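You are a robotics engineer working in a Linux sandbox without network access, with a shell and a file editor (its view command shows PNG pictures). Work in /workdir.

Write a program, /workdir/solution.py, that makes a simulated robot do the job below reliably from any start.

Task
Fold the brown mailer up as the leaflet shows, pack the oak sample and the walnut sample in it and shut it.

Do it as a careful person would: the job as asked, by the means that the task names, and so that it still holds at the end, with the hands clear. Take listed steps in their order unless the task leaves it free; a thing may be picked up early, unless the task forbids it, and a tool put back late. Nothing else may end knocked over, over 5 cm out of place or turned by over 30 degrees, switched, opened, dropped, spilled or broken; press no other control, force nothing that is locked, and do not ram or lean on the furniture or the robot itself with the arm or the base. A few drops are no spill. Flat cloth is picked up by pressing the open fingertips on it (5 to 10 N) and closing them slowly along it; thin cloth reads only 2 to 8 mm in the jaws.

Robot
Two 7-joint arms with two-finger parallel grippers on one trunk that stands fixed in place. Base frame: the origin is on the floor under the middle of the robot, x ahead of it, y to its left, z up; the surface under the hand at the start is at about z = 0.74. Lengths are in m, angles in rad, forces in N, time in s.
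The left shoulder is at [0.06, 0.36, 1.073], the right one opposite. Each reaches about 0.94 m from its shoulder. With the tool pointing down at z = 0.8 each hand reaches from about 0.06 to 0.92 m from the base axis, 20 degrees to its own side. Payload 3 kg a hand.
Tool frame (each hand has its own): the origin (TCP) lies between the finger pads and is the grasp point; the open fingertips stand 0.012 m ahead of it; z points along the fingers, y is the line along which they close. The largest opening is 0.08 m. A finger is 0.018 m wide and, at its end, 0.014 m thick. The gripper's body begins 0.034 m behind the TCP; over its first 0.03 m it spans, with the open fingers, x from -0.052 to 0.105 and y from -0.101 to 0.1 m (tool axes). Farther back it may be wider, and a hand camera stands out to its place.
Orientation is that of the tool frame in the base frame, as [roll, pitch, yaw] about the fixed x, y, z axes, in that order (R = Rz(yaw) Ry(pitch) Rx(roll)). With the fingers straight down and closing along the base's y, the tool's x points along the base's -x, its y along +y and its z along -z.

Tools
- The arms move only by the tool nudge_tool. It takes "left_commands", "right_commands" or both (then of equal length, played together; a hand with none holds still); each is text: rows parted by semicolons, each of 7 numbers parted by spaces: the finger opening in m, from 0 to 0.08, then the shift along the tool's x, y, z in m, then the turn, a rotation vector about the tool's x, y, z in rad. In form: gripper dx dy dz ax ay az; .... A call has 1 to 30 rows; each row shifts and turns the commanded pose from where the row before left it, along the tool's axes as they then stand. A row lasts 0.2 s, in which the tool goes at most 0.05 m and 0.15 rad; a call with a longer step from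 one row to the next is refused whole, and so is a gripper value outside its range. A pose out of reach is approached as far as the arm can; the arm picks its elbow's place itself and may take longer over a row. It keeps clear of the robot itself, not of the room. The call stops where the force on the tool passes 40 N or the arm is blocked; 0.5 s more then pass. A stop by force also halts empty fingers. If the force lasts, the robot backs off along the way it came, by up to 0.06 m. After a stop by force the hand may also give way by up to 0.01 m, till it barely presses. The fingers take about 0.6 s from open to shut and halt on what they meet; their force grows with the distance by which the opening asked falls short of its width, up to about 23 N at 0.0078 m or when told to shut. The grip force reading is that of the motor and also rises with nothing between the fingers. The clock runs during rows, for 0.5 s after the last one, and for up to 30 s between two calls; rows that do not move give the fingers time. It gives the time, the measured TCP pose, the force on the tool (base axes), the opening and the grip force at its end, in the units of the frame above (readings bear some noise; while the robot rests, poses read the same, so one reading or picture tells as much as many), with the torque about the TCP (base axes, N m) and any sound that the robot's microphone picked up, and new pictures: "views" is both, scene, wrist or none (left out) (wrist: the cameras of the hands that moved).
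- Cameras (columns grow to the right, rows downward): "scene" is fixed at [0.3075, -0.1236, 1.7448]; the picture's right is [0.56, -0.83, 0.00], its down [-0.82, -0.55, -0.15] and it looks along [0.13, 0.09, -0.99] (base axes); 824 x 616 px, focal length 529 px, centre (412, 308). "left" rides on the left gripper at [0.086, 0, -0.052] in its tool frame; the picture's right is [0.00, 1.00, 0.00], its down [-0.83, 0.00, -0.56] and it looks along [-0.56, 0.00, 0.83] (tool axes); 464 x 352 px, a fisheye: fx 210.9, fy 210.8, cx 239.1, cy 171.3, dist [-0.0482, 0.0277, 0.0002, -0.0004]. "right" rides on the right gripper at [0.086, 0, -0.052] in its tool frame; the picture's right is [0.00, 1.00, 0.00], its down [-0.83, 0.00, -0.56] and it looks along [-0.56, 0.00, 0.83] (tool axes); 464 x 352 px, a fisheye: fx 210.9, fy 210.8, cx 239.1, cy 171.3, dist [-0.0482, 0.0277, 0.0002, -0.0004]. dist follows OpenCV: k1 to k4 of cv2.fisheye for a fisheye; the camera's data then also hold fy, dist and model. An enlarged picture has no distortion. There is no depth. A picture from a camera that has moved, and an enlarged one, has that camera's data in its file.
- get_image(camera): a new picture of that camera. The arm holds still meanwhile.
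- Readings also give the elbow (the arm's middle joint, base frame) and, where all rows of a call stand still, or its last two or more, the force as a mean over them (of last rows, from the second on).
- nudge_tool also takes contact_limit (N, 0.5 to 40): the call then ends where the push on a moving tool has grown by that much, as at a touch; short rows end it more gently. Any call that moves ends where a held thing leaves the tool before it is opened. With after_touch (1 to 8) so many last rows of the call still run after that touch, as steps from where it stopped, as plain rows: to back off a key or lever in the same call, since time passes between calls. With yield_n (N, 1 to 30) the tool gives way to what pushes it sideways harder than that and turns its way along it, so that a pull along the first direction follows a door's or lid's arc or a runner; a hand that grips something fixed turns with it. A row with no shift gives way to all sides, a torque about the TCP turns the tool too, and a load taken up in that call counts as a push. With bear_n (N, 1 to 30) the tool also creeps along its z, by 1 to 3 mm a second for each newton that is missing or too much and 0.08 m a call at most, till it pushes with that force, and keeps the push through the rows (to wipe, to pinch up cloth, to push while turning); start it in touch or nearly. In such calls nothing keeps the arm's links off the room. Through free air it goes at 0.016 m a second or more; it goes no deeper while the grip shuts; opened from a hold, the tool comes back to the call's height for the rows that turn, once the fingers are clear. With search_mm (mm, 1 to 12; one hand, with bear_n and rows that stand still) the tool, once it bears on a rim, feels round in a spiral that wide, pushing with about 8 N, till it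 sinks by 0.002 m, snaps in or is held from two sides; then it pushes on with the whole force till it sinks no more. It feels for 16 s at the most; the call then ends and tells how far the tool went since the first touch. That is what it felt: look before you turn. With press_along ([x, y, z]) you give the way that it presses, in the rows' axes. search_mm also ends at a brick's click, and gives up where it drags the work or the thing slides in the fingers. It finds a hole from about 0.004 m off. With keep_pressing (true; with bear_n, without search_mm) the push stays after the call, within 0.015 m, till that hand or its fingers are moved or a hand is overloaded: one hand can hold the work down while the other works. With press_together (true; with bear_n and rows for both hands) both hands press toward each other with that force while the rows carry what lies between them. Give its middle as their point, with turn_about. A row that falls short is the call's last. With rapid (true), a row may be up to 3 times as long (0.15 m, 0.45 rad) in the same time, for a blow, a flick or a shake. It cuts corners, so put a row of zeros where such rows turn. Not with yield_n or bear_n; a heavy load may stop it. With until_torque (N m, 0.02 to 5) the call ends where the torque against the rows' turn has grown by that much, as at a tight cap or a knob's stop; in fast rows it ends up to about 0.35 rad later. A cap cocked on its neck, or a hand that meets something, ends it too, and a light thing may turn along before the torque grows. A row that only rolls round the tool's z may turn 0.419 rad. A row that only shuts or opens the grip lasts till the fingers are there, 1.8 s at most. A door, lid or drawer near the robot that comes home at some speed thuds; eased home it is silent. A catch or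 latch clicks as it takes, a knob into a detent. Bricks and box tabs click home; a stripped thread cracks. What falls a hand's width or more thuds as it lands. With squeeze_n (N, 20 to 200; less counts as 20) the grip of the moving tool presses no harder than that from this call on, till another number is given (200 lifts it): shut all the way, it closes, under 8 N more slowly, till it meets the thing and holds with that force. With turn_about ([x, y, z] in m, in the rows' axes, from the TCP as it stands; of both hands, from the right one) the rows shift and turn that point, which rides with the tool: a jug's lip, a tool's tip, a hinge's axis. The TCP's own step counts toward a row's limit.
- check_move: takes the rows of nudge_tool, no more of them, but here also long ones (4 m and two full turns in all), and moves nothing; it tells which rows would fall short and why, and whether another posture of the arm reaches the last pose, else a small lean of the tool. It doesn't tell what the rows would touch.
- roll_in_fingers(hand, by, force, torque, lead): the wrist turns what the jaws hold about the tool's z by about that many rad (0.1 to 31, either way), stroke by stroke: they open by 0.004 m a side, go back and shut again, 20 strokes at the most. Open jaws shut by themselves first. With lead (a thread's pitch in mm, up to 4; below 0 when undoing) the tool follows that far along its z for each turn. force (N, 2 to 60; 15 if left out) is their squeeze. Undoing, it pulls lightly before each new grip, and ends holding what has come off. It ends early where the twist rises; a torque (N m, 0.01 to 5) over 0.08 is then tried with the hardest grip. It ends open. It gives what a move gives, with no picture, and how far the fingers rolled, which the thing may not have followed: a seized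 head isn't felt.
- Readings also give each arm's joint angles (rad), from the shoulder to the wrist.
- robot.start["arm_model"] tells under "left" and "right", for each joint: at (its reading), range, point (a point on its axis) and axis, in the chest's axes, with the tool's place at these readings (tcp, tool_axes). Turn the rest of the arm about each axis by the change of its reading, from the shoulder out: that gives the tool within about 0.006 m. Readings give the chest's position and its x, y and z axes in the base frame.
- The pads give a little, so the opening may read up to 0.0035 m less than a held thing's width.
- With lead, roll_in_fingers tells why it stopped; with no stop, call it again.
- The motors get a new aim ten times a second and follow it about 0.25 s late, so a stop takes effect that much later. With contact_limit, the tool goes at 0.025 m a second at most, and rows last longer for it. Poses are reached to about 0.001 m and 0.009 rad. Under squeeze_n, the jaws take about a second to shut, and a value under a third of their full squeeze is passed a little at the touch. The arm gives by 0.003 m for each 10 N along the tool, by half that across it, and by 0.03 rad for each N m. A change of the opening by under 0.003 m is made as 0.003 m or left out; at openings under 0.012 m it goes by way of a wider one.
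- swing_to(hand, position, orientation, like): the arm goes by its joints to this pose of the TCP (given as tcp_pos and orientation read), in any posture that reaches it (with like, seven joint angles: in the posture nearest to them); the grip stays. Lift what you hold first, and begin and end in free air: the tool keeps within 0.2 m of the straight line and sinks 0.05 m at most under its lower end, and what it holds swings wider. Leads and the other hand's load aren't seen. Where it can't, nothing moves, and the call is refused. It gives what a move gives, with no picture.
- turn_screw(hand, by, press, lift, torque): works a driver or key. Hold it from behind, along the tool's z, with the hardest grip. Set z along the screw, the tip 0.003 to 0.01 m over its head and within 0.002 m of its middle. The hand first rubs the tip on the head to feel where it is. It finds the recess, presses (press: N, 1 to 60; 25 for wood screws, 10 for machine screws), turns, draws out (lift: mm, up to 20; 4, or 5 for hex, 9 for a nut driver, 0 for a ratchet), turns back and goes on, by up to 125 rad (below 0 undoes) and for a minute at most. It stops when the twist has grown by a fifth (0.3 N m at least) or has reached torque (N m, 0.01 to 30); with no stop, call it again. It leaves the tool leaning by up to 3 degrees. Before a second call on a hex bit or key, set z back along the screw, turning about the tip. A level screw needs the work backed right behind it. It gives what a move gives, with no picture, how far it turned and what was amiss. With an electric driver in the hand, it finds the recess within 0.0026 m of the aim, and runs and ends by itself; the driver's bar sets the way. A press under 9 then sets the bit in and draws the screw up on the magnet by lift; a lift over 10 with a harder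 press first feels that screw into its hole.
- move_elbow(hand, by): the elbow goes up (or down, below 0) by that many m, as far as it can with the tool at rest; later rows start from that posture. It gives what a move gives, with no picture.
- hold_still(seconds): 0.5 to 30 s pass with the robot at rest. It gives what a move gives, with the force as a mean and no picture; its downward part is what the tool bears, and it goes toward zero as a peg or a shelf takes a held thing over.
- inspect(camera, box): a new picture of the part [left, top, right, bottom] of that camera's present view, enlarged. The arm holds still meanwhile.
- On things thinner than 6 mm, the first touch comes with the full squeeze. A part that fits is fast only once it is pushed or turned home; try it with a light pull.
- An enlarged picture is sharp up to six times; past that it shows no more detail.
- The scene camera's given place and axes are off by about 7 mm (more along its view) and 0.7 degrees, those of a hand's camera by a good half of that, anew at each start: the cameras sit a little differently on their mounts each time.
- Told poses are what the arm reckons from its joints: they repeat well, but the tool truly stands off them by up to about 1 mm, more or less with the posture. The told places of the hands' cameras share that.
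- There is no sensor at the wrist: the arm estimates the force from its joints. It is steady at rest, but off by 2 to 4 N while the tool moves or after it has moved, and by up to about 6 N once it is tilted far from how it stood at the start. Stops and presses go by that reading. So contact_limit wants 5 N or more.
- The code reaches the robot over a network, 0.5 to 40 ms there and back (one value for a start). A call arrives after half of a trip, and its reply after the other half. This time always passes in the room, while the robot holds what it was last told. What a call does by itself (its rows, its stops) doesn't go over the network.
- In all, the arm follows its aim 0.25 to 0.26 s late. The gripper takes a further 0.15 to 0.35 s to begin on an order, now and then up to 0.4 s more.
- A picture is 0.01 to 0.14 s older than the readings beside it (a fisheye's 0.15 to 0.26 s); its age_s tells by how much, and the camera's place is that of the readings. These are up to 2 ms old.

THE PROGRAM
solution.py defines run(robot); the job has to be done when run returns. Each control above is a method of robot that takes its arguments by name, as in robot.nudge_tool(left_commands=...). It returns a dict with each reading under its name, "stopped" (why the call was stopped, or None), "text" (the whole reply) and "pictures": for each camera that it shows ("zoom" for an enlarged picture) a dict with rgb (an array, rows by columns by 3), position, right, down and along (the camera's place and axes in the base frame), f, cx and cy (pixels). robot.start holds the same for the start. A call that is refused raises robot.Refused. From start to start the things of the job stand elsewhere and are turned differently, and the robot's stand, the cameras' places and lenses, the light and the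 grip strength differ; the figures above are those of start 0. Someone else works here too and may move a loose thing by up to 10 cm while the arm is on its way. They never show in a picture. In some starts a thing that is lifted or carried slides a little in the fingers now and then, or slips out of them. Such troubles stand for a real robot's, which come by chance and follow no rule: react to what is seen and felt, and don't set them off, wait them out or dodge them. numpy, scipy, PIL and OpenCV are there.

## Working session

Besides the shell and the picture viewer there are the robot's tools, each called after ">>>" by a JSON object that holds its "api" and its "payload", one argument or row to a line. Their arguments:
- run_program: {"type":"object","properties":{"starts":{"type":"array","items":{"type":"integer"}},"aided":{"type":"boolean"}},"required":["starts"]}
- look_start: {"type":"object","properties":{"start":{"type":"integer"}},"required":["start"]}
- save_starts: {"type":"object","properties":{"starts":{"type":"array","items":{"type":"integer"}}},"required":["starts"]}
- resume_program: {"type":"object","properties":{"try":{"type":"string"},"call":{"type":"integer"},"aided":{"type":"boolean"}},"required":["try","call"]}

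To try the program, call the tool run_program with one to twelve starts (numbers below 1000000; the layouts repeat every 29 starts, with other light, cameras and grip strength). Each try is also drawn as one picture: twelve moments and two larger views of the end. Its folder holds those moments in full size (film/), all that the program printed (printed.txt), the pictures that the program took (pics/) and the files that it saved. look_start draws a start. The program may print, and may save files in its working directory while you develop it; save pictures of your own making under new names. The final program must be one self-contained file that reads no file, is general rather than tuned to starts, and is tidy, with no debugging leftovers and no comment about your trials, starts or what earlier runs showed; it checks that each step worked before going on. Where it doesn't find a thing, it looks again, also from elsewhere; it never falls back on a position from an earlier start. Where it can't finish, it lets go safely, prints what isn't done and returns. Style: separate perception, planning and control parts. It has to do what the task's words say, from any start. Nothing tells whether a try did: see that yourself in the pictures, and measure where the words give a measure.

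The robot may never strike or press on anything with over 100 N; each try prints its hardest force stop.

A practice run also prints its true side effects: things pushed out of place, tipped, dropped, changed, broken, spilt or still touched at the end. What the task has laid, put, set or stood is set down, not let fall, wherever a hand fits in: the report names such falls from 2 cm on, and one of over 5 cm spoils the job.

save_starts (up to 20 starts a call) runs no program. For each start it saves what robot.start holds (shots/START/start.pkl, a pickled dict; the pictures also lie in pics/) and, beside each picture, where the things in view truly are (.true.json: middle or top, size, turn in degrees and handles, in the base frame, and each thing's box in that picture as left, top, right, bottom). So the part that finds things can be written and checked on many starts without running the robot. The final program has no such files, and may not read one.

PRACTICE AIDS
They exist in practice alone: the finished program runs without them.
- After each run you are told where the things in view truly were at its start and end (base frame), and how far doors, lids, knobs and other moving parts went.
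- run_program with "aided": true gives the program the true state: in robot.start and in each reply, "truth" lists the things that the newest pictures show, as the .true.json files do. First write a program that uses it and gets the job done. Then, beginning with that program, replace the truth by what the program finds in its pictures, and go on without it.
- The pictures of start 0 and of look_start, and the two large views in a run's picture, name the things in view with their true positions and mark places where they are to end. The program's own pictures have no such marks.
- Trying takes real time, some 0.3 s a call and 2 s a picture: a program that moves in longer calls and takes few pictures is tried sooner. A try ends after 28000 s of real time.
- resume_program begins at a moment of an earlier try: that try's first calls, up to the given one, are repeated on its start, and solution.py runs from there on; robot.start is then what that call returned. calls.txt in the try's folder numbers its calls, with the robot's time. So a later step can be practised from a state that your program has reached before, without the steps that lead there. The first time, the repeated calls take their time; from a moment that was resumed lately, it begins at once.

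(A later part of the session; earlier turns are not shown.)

```bash
cd /workdir; cat > /tmp/a.py <<'E'
import json,glob,pickle
for s in list(range(31))+[32,41]:
    d={}
    for c in ('scene','left','right'):
        for t in json.load(open(f'shots/{s}/pics/000_{c}.true.json'))['things']:
            d[t['name']]=t
    m=d['brown mailer']
    st=pickle.load(open(f'shots/{s}/start.pkl','rb'))
    print(s,m['centre'],m['yaw'],[(k[:6],v['centre'][:2],v.get('yaw')) for k,v in d.items() if k.split()[0] in('oak','walnut','end','mailer')], st['left_tcp_pos'],st['right_tcp_pos'],st['pictures']['scene']['position'],st['pictures']['scene']['f'], st['chest position'])
E
python3 /tmp/a.py
cat > solution.py <<'E'
import numpy as np
def run(robot):
    r=robot.nudge_tool(left_commands=";".join(["0.08 0 0.04 0 0 0 0"]*8),right_commands=";".join(["0.08 0 -0.02 0 0 0 0"]*8),views="both")
    print(r['text'])
    for b in ([255,0,400,110],[390,0,545,110],[255,70,400,190],[390,70,545,190],[190,200,500,460],[190,310,350,460],[340,310,500,460],[250,200,440,350]):
        r=robot.inspect(camera="scene",box=b)
    print(r['text'])
E
```

```text
0 [0.397, 0.05, 0.741] -93.0 [('oak sa', [0.394, -0.258], 83.0), ('walnut', [0.621, -0.184], -27.0), ('end br', [0.525, -0.438], 5.0)] [0.5534, 0.1451, 1.0179] [0.6129, -0.3303, 1.0599] [ 0.3075 -0.1236  1.7448] 529.4 [0.0001, -0.0, 1.073]
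1 [0.459, 0.042, 0.741] -97.0 [('oak sa', [0.474, -0.322], 7.0), ('walnut', [0.594, -0.222], -96.0), ('end br', [0.525, -0.438], 5.0), ('mailer', [0.867, -0.019], -88.0)] [0.6817, 0.1417, 1.0654] [0.5445, -0.4156, 1.0593] [ 0.3117 -0.2314  1.7138] 540.2 [0.0, -0.0001, 1.073]
2 [0.44, 0.146, 0.741] -113.0 [('oak sa', [0.383, -0.144], -51.0), ('walnut', [0.632, -0.129], 123.0), ('end br', [0.525, -0.288], 5.0)] [0.5908, 0.3059, 1.0633] [0.4795, -0.1841, 1.062] [0.3042 0.0718 1.7553] 632.6 [-0.0001, -0.0, 1.073]
3 [0.575, 0.148, 0.741] -173.0 [('oak sa', [0.776, -0.162], 53.0), ('walnut', [0.799, 0.01], 55.0)] [0.4944, 0.2968, 1.0078] [0.5623, -0.1677, 1.0328] [ 0.5404 -0.007   1.8023] 681.7 [0.0001, 0.0001, 1.0729]
4 [0.438, 0.207, 0.741] -100.0 [('oak sa', [0.367, -0.238], 33.0), ('walnut', [0.626, -0.066], -103.0), ('end br', [0.525, -0.288], 5.0)] [0.5657, 0.3039, 1.0722] [0.5431, -0.148, 1.0533] [0.096  0.1581 1.7378] 726.3 [-0.0, -0.0001, 1.0729]
5 [0.5, 0.191, 0.741] -91.0 [('oak sa', [0.518, -0.194], -164.0), ('walnut', [0.715, -0.066], 160.0), ('end br', [0.625, -0.288], 5.0)] [0.4898, 0.2977, 1.0657] [0.513, -0.1974, 1.0715] [ 0.2603 -0.0303  1.7149] 571.3 [-0.0001, 0.0001, 1.0731]
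6 [0.532, 0.086, 0.741] -64.0 [('oak sa', [0.425, -0.201], -39.0), ('walnut', [0.717, -0.251], 143.0), ('end br', [0.575, -0.388], 5.0)] [0.5544, 0.1955, 1.0436] [0.5194, -0.2501, 1.003] [ 0.2441 -0.1035  1.7523] 605.2 [0.0, -0.0001, 1.0731]
7 [0.451, 0.134, 0.741] -9.0 [('oak sa', [0.402, -0.104], 33.0), ('walnut', [0.722, -0.066], 156.0), ('end br', [0.525, -0.288], 5.0)] [0.4901, 0.292, 1.0732] [0.5406, -0.212, 1.0417] [ 0.3218 -0.0531  1.7417] 505.8 [-0.0001, 0.0001, 1.0729]
8 [0.462, 0.221, 0.741] -7.0 [('oak sa', [0.429, -0.012], 146.0), ('walnut', [0.481, -0.163], -159.0), ('end br', [0.525, -0.288], 5.0)] [0.5225, 0.3081, 0.9922] [0.6233, -0.1496, 0.9941] [ 0.045  -0.0575  2.0112] 846.2 [0.0, 0.0, 1.0731]
9 [0.515, 0.089, 0.741] -135.0 [('oak sa', [0.399, -0.235], 75.0), ('walnut', [0.525, -0.225], -5.0), ('end br', [0.525, -0.388], 5.0)] [0.6026, 0.1813, 1.051] [0.6266, -0.2681, 0.9754] [ 0.2201 -0.198   1.7035] 543.0 [0.0, -0.0001, 1.073]
10 [0.418, 0.173, 0.741] -87.0 [('oak sa', [0.544, -0.087], -79.0), ('walnut', [0.442, -0.185], 109.0), ('end br', [0.525, -0.338], 5.0)] [0.5369, 0.3047, 1.0535] [0.5285, -0.184, 1.0669] [0.0122 0.0556 2.0168] 846.2 [-0.0002, -0.0002, 1.073]
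11 [0.595, 0.181, 0.741] 25.0 [('oak sa', [0.459, -0.056], -164.0), ('walnut', [0.655, -0.041], -11.0), ('end br', [0.575, -0.288], 5.0)] [0.548, 0.3163, 1.0575] [0.5248, -0.1512, 0.9768] [ 0.1778 -0.0714  2.021 ] 827.7 [0.0002, -0.0001, 1.0731]
12 [0.504, 0.187, 0.741] 122.0 [('oak sa', [0.373, -0.138], -80.0), ('walnut', [0.61, -0.195], 18.0), ('end br', [0.475, -0.338], 5.0)] [0.4337, 0.285, 1.0333] [0.6373, -0.2117, 1.0618] [0.2322 0.026  1.7555] 691.5 [-0.0001, -0.0002, 1.073]
13 [0.418, 0.098, 0.741] -102.0 [('oak sa', [0.418, -0.187], -9.0), ('walnut', [0.632, -0.148], -121.0), ('end br', [0.525, -0.338], 5.0)] [0.5459, 0.1745, 1.0406] [0.5582, -0.2569, 1.0696] [ 0.2945 -0.1739  1.7618] 576.5 [-0.0001, -0.0, 1.0729]
14 [0.436, 0.095, 0.741] -50.0 [('oak sa', [0.383, -0.239], 177.0), ('walnut', [0.598, -0.225], -90.0), ('end br', [0.475, -0.388], 5.0), ('mailer', [0.806, 0.046], -93.0)] [0.6286, 0.2321, 0.9815] [0.5221, -0.2713, 1.0092] [0.1119 0.0126 1.69  ] 772.2 [-0.0001, 0.0001, 1.0731]
15 [0.388, 0.165, 0.741] -82.0 [('oak sa', [0.39, -0.14], -173.0), ('walnut', [0.553, -0.064], 14.0), ('end br', [0.475, -0.338], 5.0)] [0.4999, 0.3531, 1.0029] [0.5913, -0.2179, 1.033] [ 0.2787 -0.1596  1.6801] 673.6 [0.0001, 0.0, 1.0731]
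16 [0.546, 0.172, 0.741] 41.0 [('oak sa', [0.364, -0.208], 153.0), ('walnut', [0.506, -0.146], -177.0), ('end br', [0.525, -0.338], 5.0)] [0.5813, 0.3596, 0.9856] [0.5397, -0.211, 1.0214] [0.3365 0.1115 1.8011] 679.3 [0.0002, 0.0001, 1.073]
17 [0.44, 0.095, 0.741] -25.0 [('oak sa', [0.319, -0.216], -35.0), ('walnut', [0.461, -0.228], 96.0), ('end br', [0.475, -0.388], 5.0), ('mailer', [0.82, 0.108], -91.0)] [0.5643, 0.2393, 1.0429] [0.5512, -0.3419, 1.072] [ 0.1724 -0.1884  1.7287] 529.8 [0.0001, 0.0001, 1.0729]
18 [0.413, 0.091, 0.741] -121.0 [('oak sa', [0.421, -0.269], -90.0), ('walnut', [0.674, -0.27], 26.0), ('mailer', [0.868, 0.025], -89.0), ('end br', [0.525, -0.438], 5.0)] [0.5983, 0.179, 0.9744] [0.6005, -0.2881, 1.0499] [ 0.1379 -0.6032  1.4671] 834.4 [-0.0001, -0.0, 1.0729]
19 [0.452, 0.1, 0.741] -26.0 [('oak sa', [0.4, -0.085], 172.0), ('walnut', [0.363, -0.205], 136.0), ('end br', [0.525, -0.338], 5.0)] [0.5945, 0.2281, 1.0107] [0.4857, -0.1662, 0.9906] [ 0.132  -0.0983  1.7219] 534.6 [0.0001, -0.0001, 1.0731]
20 [0.525, 0.232, 0.741] -93.0 [('oak sa', [0.421, -0.16], 110.0), ('walnut', [0.618, -0.053], 91.0), ('end br', [0.575, -0.238], 5.0)] [0.4666, 0.3308, 1.0111] [0.6722, -0.1584, 1.0816] [ 0.329  -0.1002  1.7546] 520.7 [0.0001, 0.0001, 1.073]
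21 [0.447, 0.134, 0.741] -69.0 [('oak sa', [0.455, -0.156], -106.0), ('walnut', [0.726, -0.013], 176.0), ('end br', [0.575, -0.238], 5.0)] [0.5819, 0.3077, 1.0005] [0.5101, -0.2177, 1.0041] [ 0.3015 -0.0356  1.7557] 534.0 [-0.0001, 0.0002, 1.0728]
22 [0.394, 0.08, 0.741] -69.0 [('oak sa', [0.363, -0.188], 91.0), ('walnut', [0.572, -0.227], 92.0), ('end br', [0.475, -0.438], 5.0), ('mailer', [0.799, 0.113], -89.0)] [0.5582, 0.2059, 0.9958] [0.4544, -0.2935, 0.9823] [ 0.268  -0.2344  1.7174] 614.9 [0.0, -0.0002, 1.0729]
23 [0.44, 0.195, 0.741] 156.0 [('oak sa', [0.489, -0.159], 49.0), ('walnut', [0.667, -0.083], 80.0), ('end br', [0.525, -0.338], 5.0)] [0.5647, 0.3064, 1.0236] [0.6614, -0.1842, 1.0037] [0.2585 0.0311 1.6984] 683.5 [-0.0, -0.0, 1.073]
24 [0.431, 0.191, 0.741] -89.0 [('oak sa', [0.421, -0.183], -78.0), ('walnut', [0.555, -0.085], 36.0), ('end br', [0.525, -0.288], 5.0), ('mailer', [0.847, 0.095], -91.0)] [0.5432, 0.2867, 1.0706] [0.6657, -0.1916, 1.0164] [ 0.3381 -0.0954  1.7321] 597.5 [-0.0002, -0.0001, 1.073]
25 [0.343, 0.092, 0.741] -98.0 [('oak sa', [0.347, -0.199], -169.0), ('walnut', [0.481, -0.196], 137.0), ('end br', [0.475, -0.388], 5.0), ('mailer', [0.793, 0.124], -87.0)] [0.508, 0.172, 1.0234] [0.4666, -0.2857, 1.0657] [0.0046 0.1086 2.044 ] 846.2 [-0.0001, 0.0, 1.073]
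26 [0.403, 0.164, 0.741] -102.0 [('oak sa', [0.389, -0.181], 69.0), ('walnut', [0.571, -0.081], 158.0), ('end br', [0.475, -0.288], 5.0)] [0.5433, 0.2731, 1.038] [0.5592, -0.1215, 0.9776] [0.1657 0.0084 1.6939] 623.9 [-0.0001, -0.0001, 1.0729]
27 [0.437, 0.245, 0.741] -61.0 [('oak sa', [0.388, -0.192], -150.0), ('walnut', [0.453, -0.084], -170.0), ('end br', [0.525, -0.238], 5.0)] [0.4642, 0.377, 1.0652] [0.5963, -0.1399, 0.9918] [ 0.2549 -0.1556  1.7441] 541.8 [0.0001, 0.0001, 1.073]
28 [0.389, 0.046, 0.741] -94.0 [('oak sa', [0.554, -0.238], 164.0), ('walnut', [0.504, -0.154], 174.0), ('end br', [0.475, -0.388], 5.0)] [0.4999, 0.1811, 1.0487] [0.4325, -0.2994, 1.0401] [ 0.2278 -0.0696  1.6909] 658.7 [-0.0, 0.0001, 1.0731]
29 [0.397, 0.05, 0.741] -93.0 [('oak sa', [0.394, -0.258], 83.0), ('walnut', [0.621, -0.184], -27.0), ('end br', [0.525, -0.438], 5.0), ('mailer', [0.861, 0.013], -87.0)] [0.6132, 0.1168, 1.0398] [0.5334, -0.3082, 1.0202] [ 0.375  -0.1504  1.7559] 580.6 [0.0, -0.0001, 1.0729]
30 [0.459, 0.042, 0.741] -97.0 [('oak sa', [0.474, -0.322], 7.0), ('walnut', [0.594, -0.222], -96.0), ('end br', [0.525, -0.438], 5.0), ('mailer', [0.867, -0.019], -88.0)] [0.665, 0.1866, 1.0063] [0.5064, -0.3215, 1.0672] [ 0.1948 -0.0083  1.7069] 700.6 [0.0002, -0.0, 1.0731]
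32 [0.575, 0.148, 0.741] -173.0 [('oak sa', [0.776, -0.162], 53.0), ('walnut', [0.799, 0.01], 55.0)] [0.4861, 0.2404, 0.9973] [0.5235, -0.224, 0.9818] [ 0.5803 -0.2112  1.7605] 513.1 [-0.0002, 0.0001, 1.073]
41 [0.504, 0.187, 0.741] 122.0 [('oak sa', [0.373, -0.138], -80.0), ('walnut', [0.61, -0.195], 18.0), ('end br', [0.475, -0.338], 5.0)] [0.5921, 0.3702, 1.0597] [0.4943, -0.1615, 0.9899] [0.1648 0.0947 1.7437] 833.0 [-0.0001, 0.0001, 1.0732]
```

>>> {"api": "run_program", "payload": {
  "starts": [10],
  "aided": true
}}

```text
start 10: the program ran to its end; ended at 3 s after 9 calls; force stops 0; side effects: none; picture: runs/003_start10/film.png
truly, at the start (base frame, m): brown mailer middle [0.418, 0.173, 0.741], turned -87.0 degrees; oak sample middle [0.544, -0.087, 0.748], turned -79.0 degrees; brown mailer inside top [0.422, 0.173, 0.743], turned -87.0 degrees; walnut sample middle [0.442, -0.185, 0.748], turned 109.0 degrees; brown mailer left back ear middle [0.497, 0.292, 0.741], turned to 0.0 degrees (shut 90.0, open 0.0); brown mailer left lid wing middle [0.585, 0.287, 0.741], turned to 0.0 degrees (shut 90.0, open 0.0); brown mailer left outer wall middle [0.411, 0.297, 0.741], turned to -0.0 degrees (shut 90.0, open 0.0); brown mailer left wall top middle [0.409, 0.331, 0.741], turned to 0.0 degrees (shut 90.0, open 0.0); brown mailer back wall middle [0.505, 0.178, 0.741], turned to -0.0 degrees (shut 90.0, open 0.0); brown mailer lid middle [0.59, 0.182, 0.741], turned to -0.0 degrees (shut 90.0, open 0.0); brown mailer left inner wall middle [0.408, 0.364, 0.741], turned to 0.0 degrees (shut 90.0, open 0.0); end bracket middle [0.525, -0.338, 0.757], turned 5.0 degrees; brown mailer tuck flap middle [0.672, 0.187, 0.741],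 turned to -0.0 degrees (shut 90.0, open 0.0); brown mailer left front ear middle [0.326, 0.283, 0.741], turned to -0.0 degrees (shut 90.0, open 0.0); brown mailer right inner wall middle [0.429, -0.018, 0.741], turned to 0.0 degrees (shut 90.0, open 0.0); red sanding drum middle [0.543, 0.543, 0.75], turned 90.0 degrees
truly, at the end (base frame, m): brown mailer middle [0.418, 0.173, 0.741], turned -87.0 degrees; oak sample middle [0.544, -0.087, 0.748], turned -79.0 degrees; brown mailer inside top [0.422, 0.173, 0.743], turned -87.0 degrees; walnut sample middle [0.442, -0.185, 0.748], turned 109.0 degrees; blue sanding drum middle [0.54, 0.643, 0.75], turned 90.0 degrees; red sanding drum middle [0.543, 0.543, 0.75], turned 90.0 degrees; end bracket middle [0.525, -0.338, 0.757], turned 5.0 degrees; green polishing drum middle [0.628, 0.583, 0.749], turned 90.0 degrees; knurled screw middle [0.718, 0.603, 0.764], turned 90.0 degrees; chain link middle [0.413, -0.425, 0.757], turned 0.0 degrees; knurled screw middle [0.718, 0.543, 0.764], turned 90.0 degrees; screw stand middle [0.718, 0.573, 0.753], turned -90.0 degrees; chain link middle [0.408, -0.52, 0.757], turned -6.0 degrees; brown mailer left inner wall middle [0.408, 0.364, 0.741], turned to 0.0 degrees (shut 90.0, open 0.0); arbor leaflet middle [0.887, 0.833, 0.953], turned -90.0 degrees; chain link middle [0.413, -0.615, 0.757], turned 178.0 degrees
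truly, parts that move: brown mailer left back ear turns from 90 (shut) to 0 (open) degrees: 0 at the start, 0 to 0 on the way, 0 at the end; brown mailer left lid wing turns from 90 (shut) to 0 (open) degrees: 0 at the start, 0 to 0 on the way, 0 at the end; brown mailer left outer wall turns from 90 (shut) to 0 (open) degrees: -0 at the start, -0 to -0 on the way, -0 at the end; brown mailer left wall top turns from 90 (shut) to 0 (open) degrees: 0 at the start, 0 to 0 on the way, 0 at the end; brown mailer back wall turns from 90 (shut) to 0 (open) degrees: -0 at the start, -0 to -0 on the way, -0 at the end; brown mailer lid turns from 90 (shut) to 0 (open) degrees: -0 at the start, -0 to -0 on the way, -0 at the end; brown mailer left inner wall turns from 90 (shut) to 0 (open) degrees: 0 at the start, 0 to 0 on the way, 0 at the end; brown mailer tuck flap turns from 90 (shut) to 0 (open) degrees: -0 at the start, -0 to -0 on the way, -0 at the end
time: 2.9
left_tcp_pos: [0.5372, 0.6243, 1.0537]
left_orientation: [3.141, 0.0, 3.142]
left_force: [-1.4, 1.1, 0.6]
left_ft_torque: [-0.26, -0.19, -0.08]
left_gripper_width: 0.08
left_finger_force: 0.1
left_joint angles: [-0.239, 0.01, -0.269, 2.103, 0.003, 1.028, -0.51]
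left_elbow: [0.1359, 0.4011, 1.3881]
right_tcp_pos: [0.5291, -0.344, 1.0672]
right_orientation: [3.141, 0.0, 3.141]
right_force: [0.4, -0.8, 1.7]
right_ft_torque: [0.17, 0.0, 0.02]
right_gripper_width: 0.08
right_finger_force: 0.1
right_joint angles: [0.11, -0.229, -0.072, 2.335, -0.019, 1.035, 0.049]
right_elbow: [0.0691, -0.3652, 1.399]
left joints allow a turn about the tool's z of: [3.142, -2.443]
right joints allow a turn about the tool's z of: [2.094, -3.84]
chest position: [-0.0002, -0.0002, 1.073]
chest axes: [[1.0, 0.0, 0.0], [0.0, 1.0, 0.0], [0.0, 0.0, 1.0]]
4.11 times; it has an f, cx and cy of its own
```

```bash
cd /workdir; ls -R runs/003_start10 | head -60; cat runs/003_start10/calls.txt; python3 -c "
from PIL import Image
import glob
for f in sorted(glob.glob('runs/003_start10/pics/*.png')): print(f,Image.open(f).size)"
```

```text
runs/003_start10:
calls.txt
film
film.png
pics
printed.txt
solution.py

runs/003_start10/film:
00_0s.png
01_0s.png
02_0s.png
03_3s.png
04_3s.png
05_3s.png
06_3s.png
07_3s.png
08_3s.png
09_3s.png
10_3s.png
11_3s.png

runs/003_start10/pics:
000_left.json
000_left.png
000_right.json
000_right.png
000_scene.json
000_scene.png
001_left.json
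001_left.png
001_right.json
001_right.png
001_scene.json
001_scene.png
002_zoom.json
002_zoom.png
003_zoom.json
003_zoom.png
004_zoom.json
004_zoom.png
005_zoom.json
005_zoom.png
006_zoom.json
006_zoom.png
007_zoom.json
007_zoom.png
008_zoom.json
008_zoom.png
009_zoom.json
009_zoom.png
1 2.9 s nudge_tool
2 3.0 s inspect
3 3.0 s inspect
4 3.0 s inspect
5 3.0 s inspect
6 3.1 s inspect
7 3.1 s inspect
8 3.1 s inspect
9 3.2 s inspect
runs/003_start10/pics/000_left.png (464, 352)
runs/003_start10/pics/000_right.png (464, 352)
runs/003_start10/pics/000_scene.png (824, 616)
runs/003_start10/pics/001_left.png (464, 352)
runs/003_start10/pics/001_right.png (464, 352)
runs/003_start10/pics/001_scene.png (824, 616)
runs/003_start10/pics/002_zoom.png (824, 616)
runs/003_start10/pics/003_zoom.png (824, 616)
runs/003_start10/pics/004_zoom.png (824, 616)
runs/003_start10/pics/005_zoom.png (824, 616)
runs/003_start10/pics/006_zoom.png (824, 616)
runs/003_start10/pics/007_zoom.png (824, 616)
runs/003_start10/pics/008_zoom.png (824, 616)
runs/003_start10/pics/009_zoom.png (824, 616)
```

View /workdir/runs/003_start10/film.png

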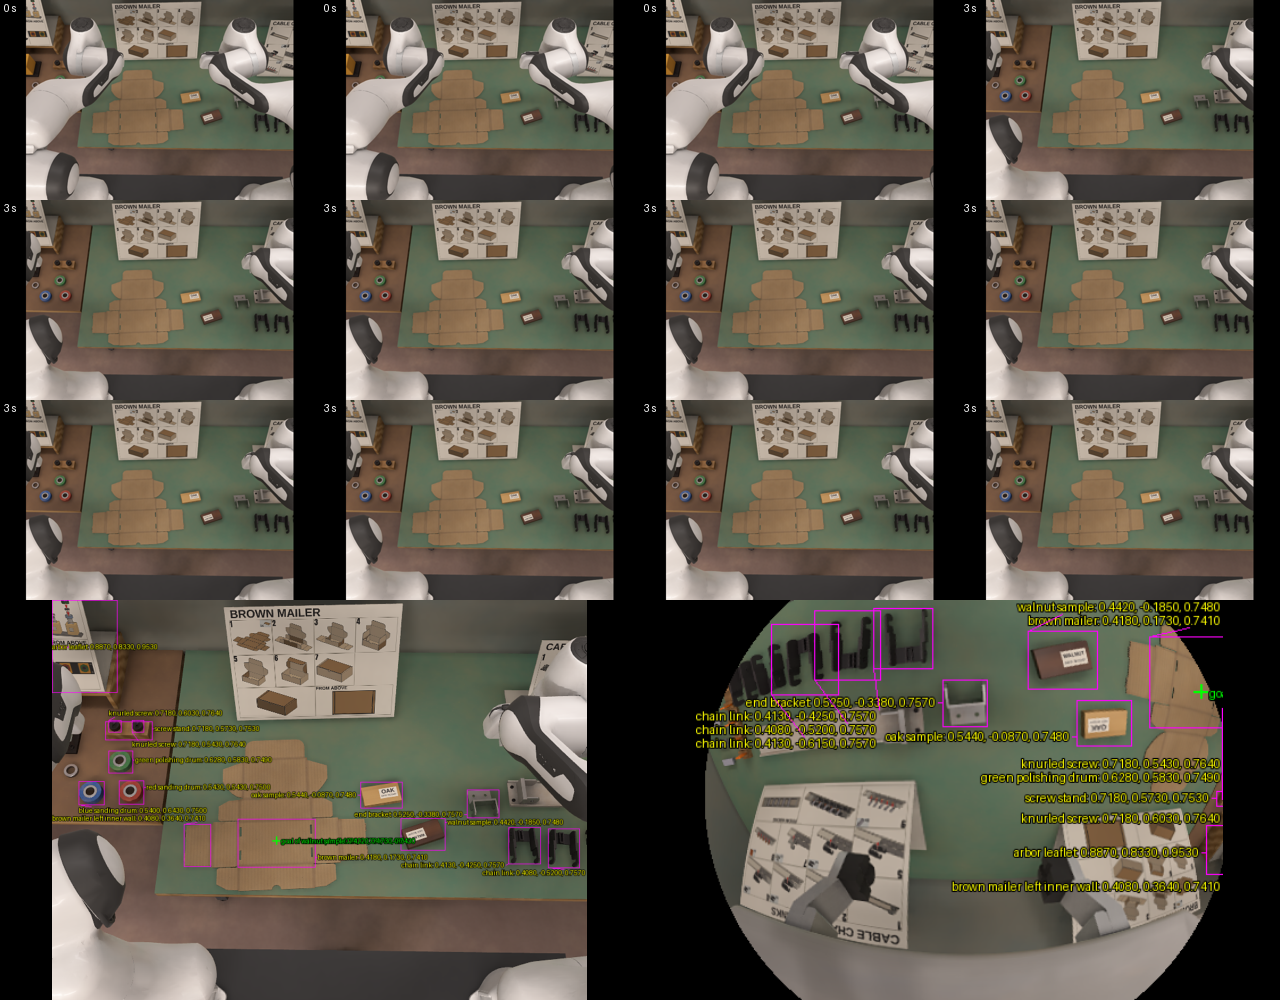

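```bash
cd /workdir; python3 -c "
from PIL import Image
for k,name in ((2,'a'),(6,'b')):
    W=Image.new('RGB',(824*2,616*2))
    for i in range(4): W.paste(Image.open(f'runs/003_start10/pics/{k+i:03d}_zoom.png'),(824*(i%2),616*(i//2)))
    W.save(f'/tmp/z{name}.png')
"
```

```text
(no output)
```

View /tmp/za.png

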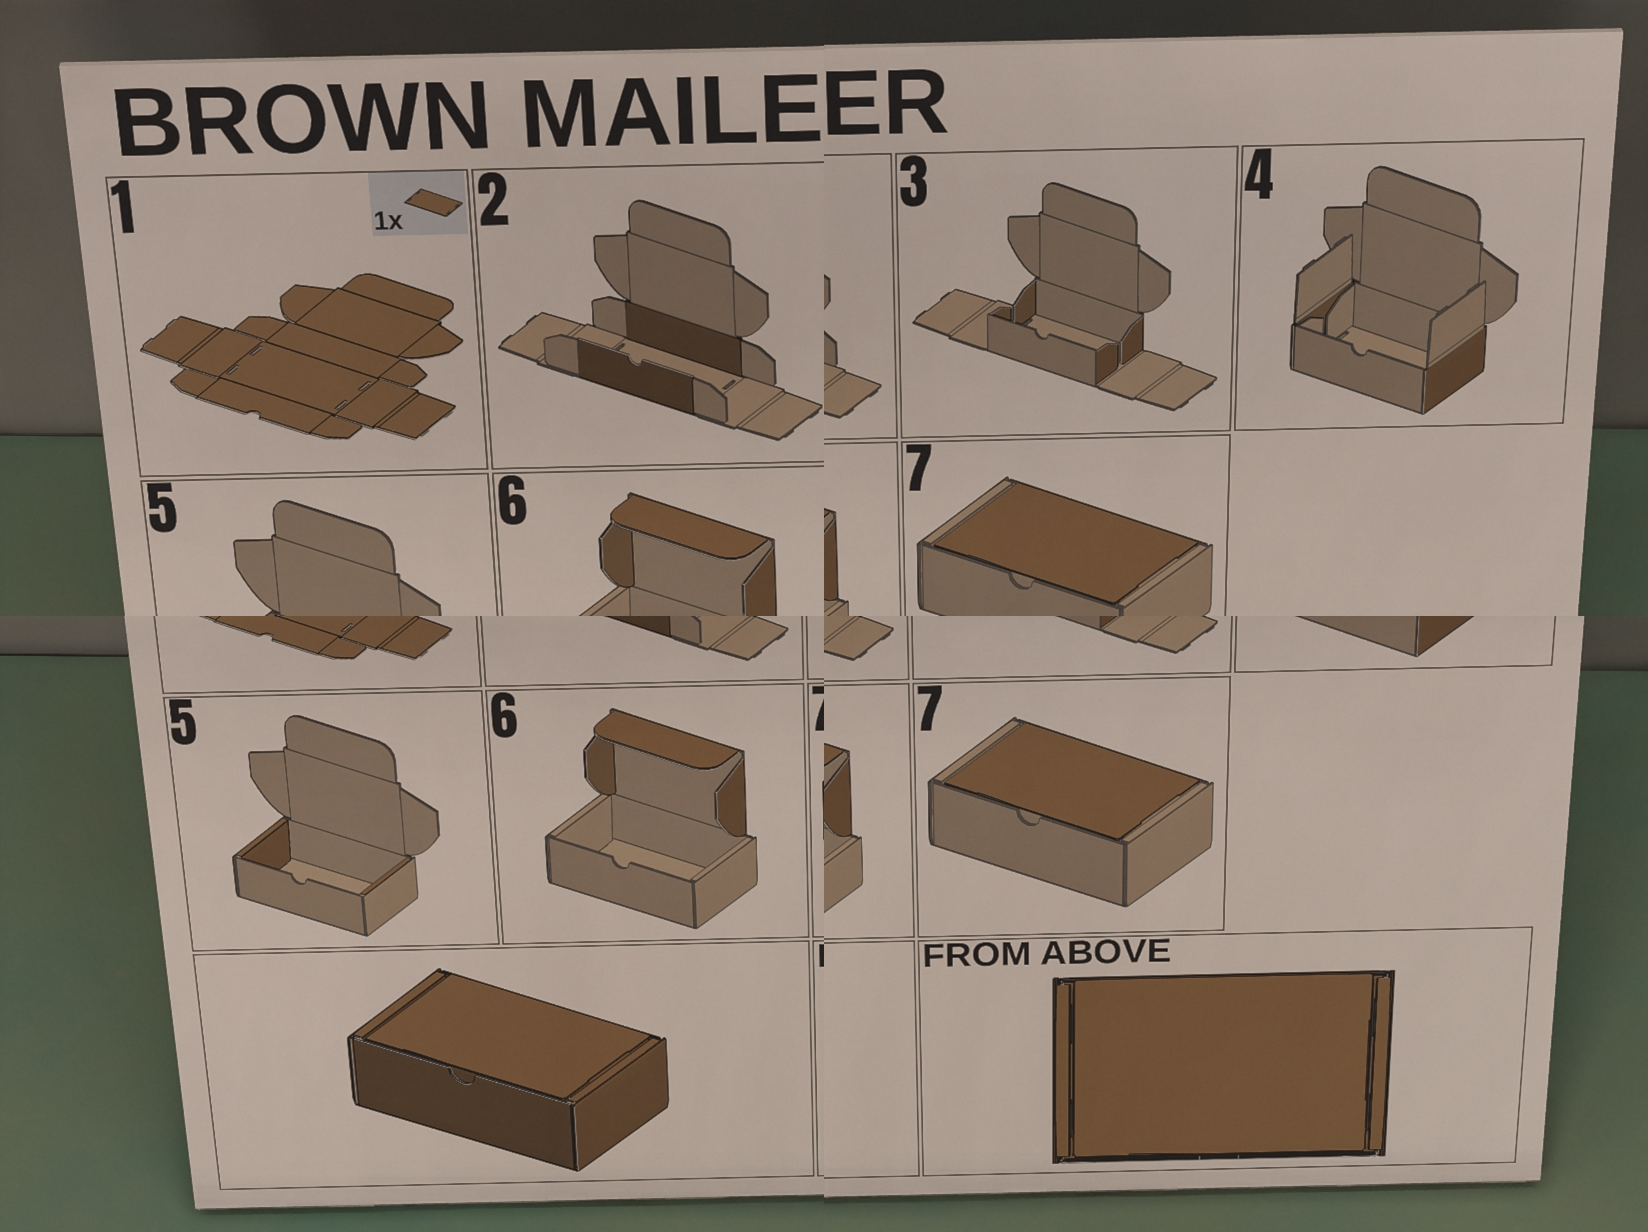

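View /tmp/zb.png

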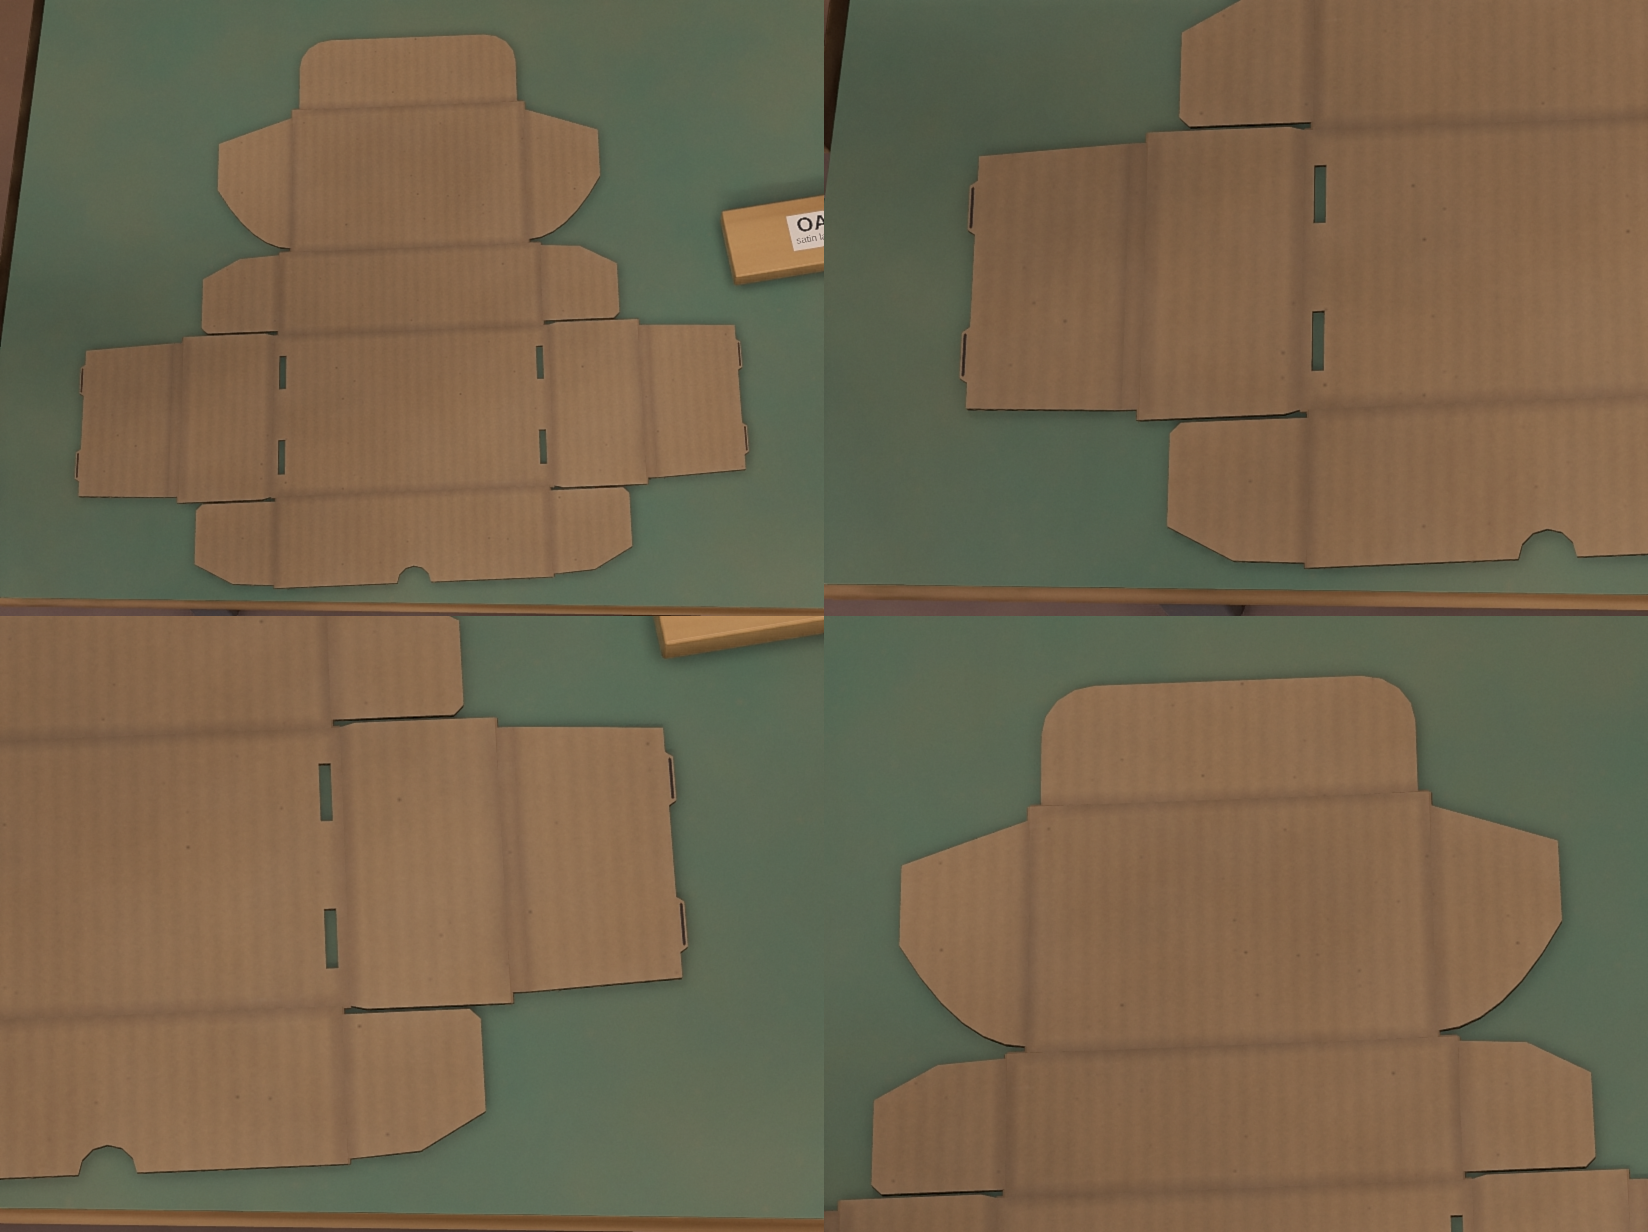

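```bash
cd /workdir; pip list 2>/dev/null | head -30; which gcc g++ cc; cat > /tmp/a.py <<'E'
import json,glob,numpy as np,collections
acc=collections.defaultdict(list)
for s in range(29):
    d={}
    for c in ('scene','left','right'):
        for t in json.load(open(f'shots/{s}/pics/000_{c}.true.json'))['things']:
            d[t['name']]=t
    m=d['brown mailer']; c=np.array(m['centre'])
    t=d.get('brown mailer tuck flap') or d.get('brown mailer lid')
    if t is None: continue
    dv=np.array(t['centre'])-c; yaw=np.arctan2(dv[1],dv[0])-np.pi/2
    R=np.array([[np.cos(yaw),np.sin(yaw),0],[-np.sin(yaw),np.cos(yaw),0],[0,0,1]])
    for k,t in d.items():
        if 'pivot' in t and 'mailer' in k:
            acc[k].append(np.r_[R@(np.array(t['pivot'])-c),R@(np.array(t['centre'])-c),R@np.array(t['axis'])])
np.set_printoptions(precision=4,suppress=True,linewidth=200)
for k,v in acc.items(): print(k,len(v),np.mean(v,0))
E
python3 /tmp/a.py; cat runs/003_start10/pics/006_zoom.json
```

```text
brown mailer left lid wing 24 [-0.0819  0.1709  0.     -0.1044  0.1732  0.      0.0011  1.0005  0.    ]
brown mailer left back ear 24 [-0.0898  0.0878  0.     -0.1149  0.0856  0.      0.001   1.0005  0.    ]
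brown mailer lid 27 [-0.      0.1175  0.      0.0001  0.1725  0.      1.0003 -0.001   0.    ]
brown mailer back wall 26 [ 0.0001  0.0565  0.      0.      0.0872  0.      1.0005 -0.0009  0.    ]
brown mailer tuck flap 20 [ 0.0001  0.2271  0.      0.      0.2543  0.      1.0002 -0.0009  0.    ]
brown mailer left outer wall 21 [-0.0933 -0.      0.     -0.1241  0.0001  0.      0.0012  1.0003  0.    ]
brown mailer left wall top 18 [-0.1543  0.0003  0.     -0.158   0.      0.      0.0012  1.0003  0.    ]
brown mailer left inner wall 18 [-0.1611  0.0001  0.     -0.1912  0.0001  0.      0.0012  1.0003  0.    ]
brown mailer right lid wing 17 [ 0.082   0.1707  0.      0.1044  0.173   0.     -0.0006 -1.0007  0.    ]
brown mailer right back ear 15 [ 0.0898  0.0877  0.      0.115   0.0857  0.     -0.0007 -1.0005  0.    ]
brown mailer left front ear 14 [-0.0901 -0.0878  0.     -0.115  -0.0855  0.      0.0021  1.0008  0.    ]
brown mailer right front ear 7 [ 0.0897 -0.0879  0.      0.1148 -0.0856  0.     -0.002  -1.      0.    ]
brown mailer front wall 7 [ 0.0001 -0.0564  0.      0.     -0.0868  0.     -0.9995  0.0018  0.    ]
brown mailer right outer wall 9 [ 0.0933  0.      0.      0.124   0.      0.     -0.0009 -1.0003  0.    ]
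brown mailer right wall top 11 [ 0.1543 -0.0001  0.      0.1579 -0.      0.     -0.0012 -1.0004  0.    ]
brown mailer right inner wall 16 [ 0.161  -0.0001  0.      0.1912 -0.      0.     -0.001  -1.0005  0.    ]
{"position": [0.0122, 0.0556, 2.0168], "right": [0.0289, -0.9996, 0.0], "down": [-0.9256, -0.0267, -0.3775], "along": [0.3774, 0.0109, -0.926], "f": 2004.9, "cx": 570.7, "cy": 255.9, "age_s": 0.041}which: no gcc in (/usr/local/sbin:/usr/local/bin:/usr/sbin:/usr/bin:/sbin:/bin)
which: no g++ in (/usr/local/sbin:/usr/local/bin:/usr/sbin:/usr/bin:/sbin:/bin)
which: no cc in (/usr/local/sbin:/usr/local/bin:/usr/sbin:/usr/bin:/sbin:/bin)
```

```bash
cd /workdir; cat > /tmp/b.py <<'E'
import json,numpy as np,cv2
def load(n):
    j=json.load(open(f'runs/003_start10/pics/{n}.json')); im=cv2.imread(f'runs/003_start10/pics/{n}.png'); return j,im
def proj(j,P):
    d=P-np.array(j['position']); z=d@np.array(j['along'])
    return j['cx']+j['f']*(d@np.array(j['right']))/z, j['cy']+j['f']*(d@np.array(j['down']))/z
yaw=np.radians(-86.9); c=np.array([.418,.173,.742])
S=0.0003
u,v=np.meshgrid(np.arange(-.25,.25,S),np.arange(.31,-.14,-S))
P=c+u[...,None]*np.array([np.cos(yaw),np.sin(yaw),0])+v[...,None]*np.array([-np.sin(yaw),np.cos(yaw),0])
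out=None
for n in ('006_zoom','007_zoom','008_zoom','009_zoom'):
    j,im=load(n); x,y=proj(j,P)
    w=cv2.remap(im,x.astype('f4'),y.astype('f4'),cv2.INTER_CUBIC)
    ok=(x>2)&(x<820)&(y>2)&(y<612)
    out=w if out is None else np.where(ok[...,None],w,out)
cv2.imwrite('/tmp/rect.png',out)
f=out.astype(float); m=(f[...,2]-f[...,1]>5).astype('u1')
n,l,st,_=cv2.connectedComponentsWithStats(m); k=l[int(.31/S),int(.25/S)]
cs,h=cv2.findContours((l==k).astype('u1'),cv2.RETR_CCOMP,cv2.CHAIN_APPROX_NONE)
for cc in cs:
    if cv2.contourArea(cc)<200: continue
    a=cv2.approxPolyDP(cc,2,True)[:,0]
    print([(round(float(-250+p[0]*S*1e3),1),round(float(310-p[1]*S*1e3),1)) for p in a])
E
python3 /tmp/b.py
```

```text
[(58.7, 280.3), (50.9, 281.8), (-59.2, 280.0), (-68.2, 278.2), (-75.7, 272.8), (-80.2, 265.6), (-81.7, 253.9), (-81.1, 226.0), (-86.2, 224.5), (-86.5, 218.5), (-136.6, 199.3), (-136.0, 163.0), (-118.6, 138.1), (-109.9, 129.4), (-99.4, 122.2), (-91.9, 119.2), (-85.3, 118.3), (-84.7, 117.1), (-91.0, 116.5), (-93.7, 113.5), (-118.9, 111.7), (-143.2, 97.3), (-142.9, 61.6), (-138.7, 57.4), (-126.7, 57.4), (-127.0, 56.2), (-154.9, 55.6), (-156.1, 51.4), (-196.6, 49.3), (-220.0, 46.9), (-219.7, 38.2), (-222.4, 35.8), (-223.0, 32.5), (-222.4, 17.5), (-219.4, 14.5), (-218.8, -20.9), (-221.8, -23.9), (-221.5, -41.6), (-218.5, -44.3), (-217.9, -53.9), (-155.2, -55.7), (-153.7, -56.6), (-153.7, -59.3), (-152.5, -60.2), (-98.8, -59.3), (-93.1, -57.8), (-90.1, -58.4), (-89.5, -59.9), (-90.4, -60.5), (-135.1, -60.8), (-137.5, -61.4), (-140.8, -65.3), (-140.2, -100.7), (-113.8, -114.8), (-89.2, -116.0), (-87.4, -118.1), (-9.7, -116.9), (-7.6, -111.2), (-4.3, -107.6), (2.9, -105.8), (6.5, -106.7), (10.7, -110.6), (12.8, -116.3), (91.4, -115.1), (92.6, -113.0), (118.7, -110.6), (143.0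, -95.9), (142.4, -60.5), (138.5, -56.3), (91.7, -57.2), (91.7, -55.4), (95.3, -54.8), (99.5, -56.0), (154.1, -55.1), (155.3, -53.9), (155.9, -50.6), (217.7, -47.0), (219.5, -46.1), (219.5, -36.8), (222.5, -33.8), (222.2, -16.7), (219.2, -14.0), (218.6, 22.3), (221.3, 25.0), (221.0, 42.7), (218.0, 45.7), (217.7, 54.7), (154.4, 56.5), (153.5, 57.1), (153.2, 60.4), (152.0, 61.0), (99.2, 60.4), (92.6, 58.6), (89.0, 59.8), (90.2, 61.0), (136.4, 61.9), (140.3, 66.4), (140.0, 96.7), (139.1, 102.4), (114.8, 115.6), (89.0, 116.8), (87.2, 119.2), (80.3, 120.1), (80.9, 121.3), (87.5, 122.2), (92.6, 124.3), (103.7, 131.8), (113.3, 141.7), (122.9, 155.2), (130.1, 167.8), (129.8, 203.2), (128.0, 204.7), (78.8, 221.5), (78.5, 227.2), (73.1, 229.0), (72.8, 260.2), (71.0, 268.3), (66.2, 275.5)]
[(-87.7, -18.8), (-84.4, -19.1), (-83.8, -20.3), (-83.5, -40.4), (-84.7, -42.2), (-88.0, -41.3)]
[(84.8, -16.1), (88.1, -16.1), (88.7, -17.3), (89.0, -37.7), (88.1, -39.2), (85.1, -39.2), (84.5, -38.3)]
[(-88.9, 40.0), (-85.0, 39.4), (-85.3, 16.9), (-88.9, 17.2)]
[(84.8, 43.0), (87.5, 42.4), (87.5, 19.9), (84.2, 19.9), (83.3, 22.3), (83.3, 42.1)]
[(-91.3, 56.8), (-92.5, 55.6), (-94.9, 55.3), (-99.7, 56.8), (-117.1, 57.1), (-92.2, 58.0)]
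```

```bash
mkdir -p /workdir/dev; cd /workdir/dev; cat > lib.py <<'E'
import numpy as np, cv2
from scipy.spatial.transform import Rotation as Rot
np.set_printoptions(precision=4,suppress=True,linewidth=200)
def V(*a): return np.array(a,float)
def unit(v):
    v=np.asarray(v,float); return v/np.linalg.norm(v)
def rot(axis,deg): return Rot.from_rotvec(unit(axis)*np.radians(deg)).as_matrix()
X,Y,Z=np.eye(3)
def frame(z,x):
    z=unit(z); x=unit(np.asarray(x,float)-z*np.dot(x,z)); return np.c_[x,np.cross(z,x),z]
HANDS=('left','right')
class Rig:
    def __init__(s,robot):
        s.robot=robot; s.r=robot.start; s.p={}; s.R={}; s.g={}
        for h in HANDS:
            s.sync(h); s.g[h]=float(np.clip(s.r[h+'_gripper_width'],0,.08))
            if s.g[h]<.004: s.g[h]=0.
    def meas(s,h):
        return np.array(s.r[h+'_tcp_pos'],float),Rot.from_euler('xyz',s.r[h+'_orientation']).as_matrix()
    def sync(s,h): s.p[h],s.R[h]=s.meas(h)
    def force(s,h): return np.array(s.r[h+'_force'])
    def rows(s,ways,step=.04,turn=.13):
        """ways: hand-> list of (p,R,g); None keeps"""
        n=max(len(w) for w in ways.values()); out={h:[] for h in ways}
        cur={h:(s.p[h],s.R[h],s.g[h]) for h in ways}
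        for i in range(n):
            nxt={}; k=1
            for h,w in ways.items():
                t=w[i] if i<len(w) and w[i] is not None else (None,None,None)
                t=tuple(t)+(None,)*(3-len(t))
                nxt[h]=tuple(c if a is None else a for a,c in zip(t,cur[h]))
                k=max(k,np.linalg.norm(nxt[h][0]-cur[h][0])/step,Rot.from_matrix(cur[h][1].T@nxt[h][1]).magnitude()/turn)
            k=int(np.ceil(k-1e-9))
            for h in ways:
                p0,R0,g0=cur[h]; p1,R1,g1=nxt[h]; w=Rot.from_matrix(R0.T@R1).as_rotvec()
                for j in range(1,k+1):
                    out[h].append((p0+(p1-p0)*j/k,R0@Rot.from_rotvec(w*j/k).as_matrix(),g1))
            cur=nxt
        return out
    def text(s,h,poses):
        p,R=s.p[h],s.R[h]; t=[]
        for q,Q,g in poses:
            t.append(' '.join('%.6f'%a for a in [g,*(R.T@(q-p)),*Rot.from_matrix(R.T@Q).as_rotvec()])); p,R=q,Q
        return ';'.join(t)
    def go(s,step=.04,turn=.13,**kw):
        ways={h:kw.pop(h) for h in HANDS if h in kw}
        rows=s.rows(ways,step,turn); n=len(next(iter(rows.values())))
        views=kw.pop('views',None)
        for i in range(0,n,30):
            a={h+'_commands':s.text(h,rows[h][i:i+30]) for h in rows}
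            if views and i+30>=n: a['views']=views
            s.r=s.robot.nudge_tool(**a,**kw)
            for h in rows: s.p[h],s.R[h],s.g[h]=rows[h][i:i+30][-1]
            if s.r['stopped']:
                print('STOP',s.r['stopped'])
                for h in rows: s.sync(h)
                return s.r['stopped']
            if 'bear_n' in kw or 'yield_n' in kw:
                for h in rows: s.sync(h)
    def show(s,tag='',hands=HANDS):
        t='%-10s t=%.1f'%(tag,s.r['time'])
        for h in hands:
            p,R=s.meas(h)
            t+=' | %s z%.4f err(mm)%s a%.3f F%s w%.4f'%(h[0],p[2],np.round((p-s.p[h])*1e3,1),Rot.from_matrix(R.T@s.R[h]).magnitude(),s.force(h),s.r[h+'_gripper_width'])
        print(t)
def things(r):
    t=r.get('truth',[])
    if isinstance(t,dict): t=t.get('things',t)
    return {a['name']:a for a in t}
def angles(r):
    sh=lambda k:''.join(w[0] for w in k.split()[2:]) if k!='brown mailer lid' else 'lid'
    T=things(r); m=T.get('brown mailer')
    return ' '.join('%s=%.0f'%(sh(k),a['now']) for k,a in sorted(T.items()) if 'now' in a and 'mailer' in k)+(' @%s %s tilt %s'%(m['centre'],m['yaw'],m['tilt']) if m else '')
E
cat > ../solution.py <<'E'
import sys; sys.path.insert(0,'/workdir/dev')
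from lib import *
def run(robot):
    g=Rig(robot); print(type(robot.start.get('truth')), angles(robot.start), list(things(robot.start)))
    D=frame(-Z,-X)
    g.go(right=[(V(.5,-.25,.95),D,0.)],left=[(V(.45,.40,.90),D,0.)]); g.show('a')
    g.go(left=[(V(.55,.39,.765),D,0.)]); g.show('b')
    g.go(left=[(V(.55,.39,.745),D,0.)],step=.002,contact_limit=6); g.show('table'); print(g.r['text'][:300])
    p=g.p['left']
    for dz in (.002,-0.0,-.001,-.002,-.003,-.003,0.003):
        g.go(left=[(p+Z*dz,)]); g.show('dz%.3f'%dz,['left'])
    g.go(left=[(p+Z*.02,),(V(.42,.2,.765),)])
    p=V(.42,.2,p[2])
    for dz in (.005,.003,.002,.001,0.,-.001,-.002,0.005):
        g.go(left=[(p+Z*dz,)]); g.show('card%.3f'%dz,['left'])
    g.go(left=[(V(.45,.1,.85),D,0.02)])
    g.go(right=[(V(.45,-.06,.85),frame(V(0,1,-.3),Z),0.0)],views='both'); g.show('look'); print(g.r['text'])
    print(angles(g.r), list(things(g.r)))
    robot.inspect(camera='right',box=[160,90,320,250])
    robot.inspect(camera='left',box=[160,170,320,330])
    g.go(left=[(None,rot(Z,90)@D,0.0)],views='wrist')
    robot.inspect(camera='right',box=[160,90,320,250])
E
```

```text
(no output)
```

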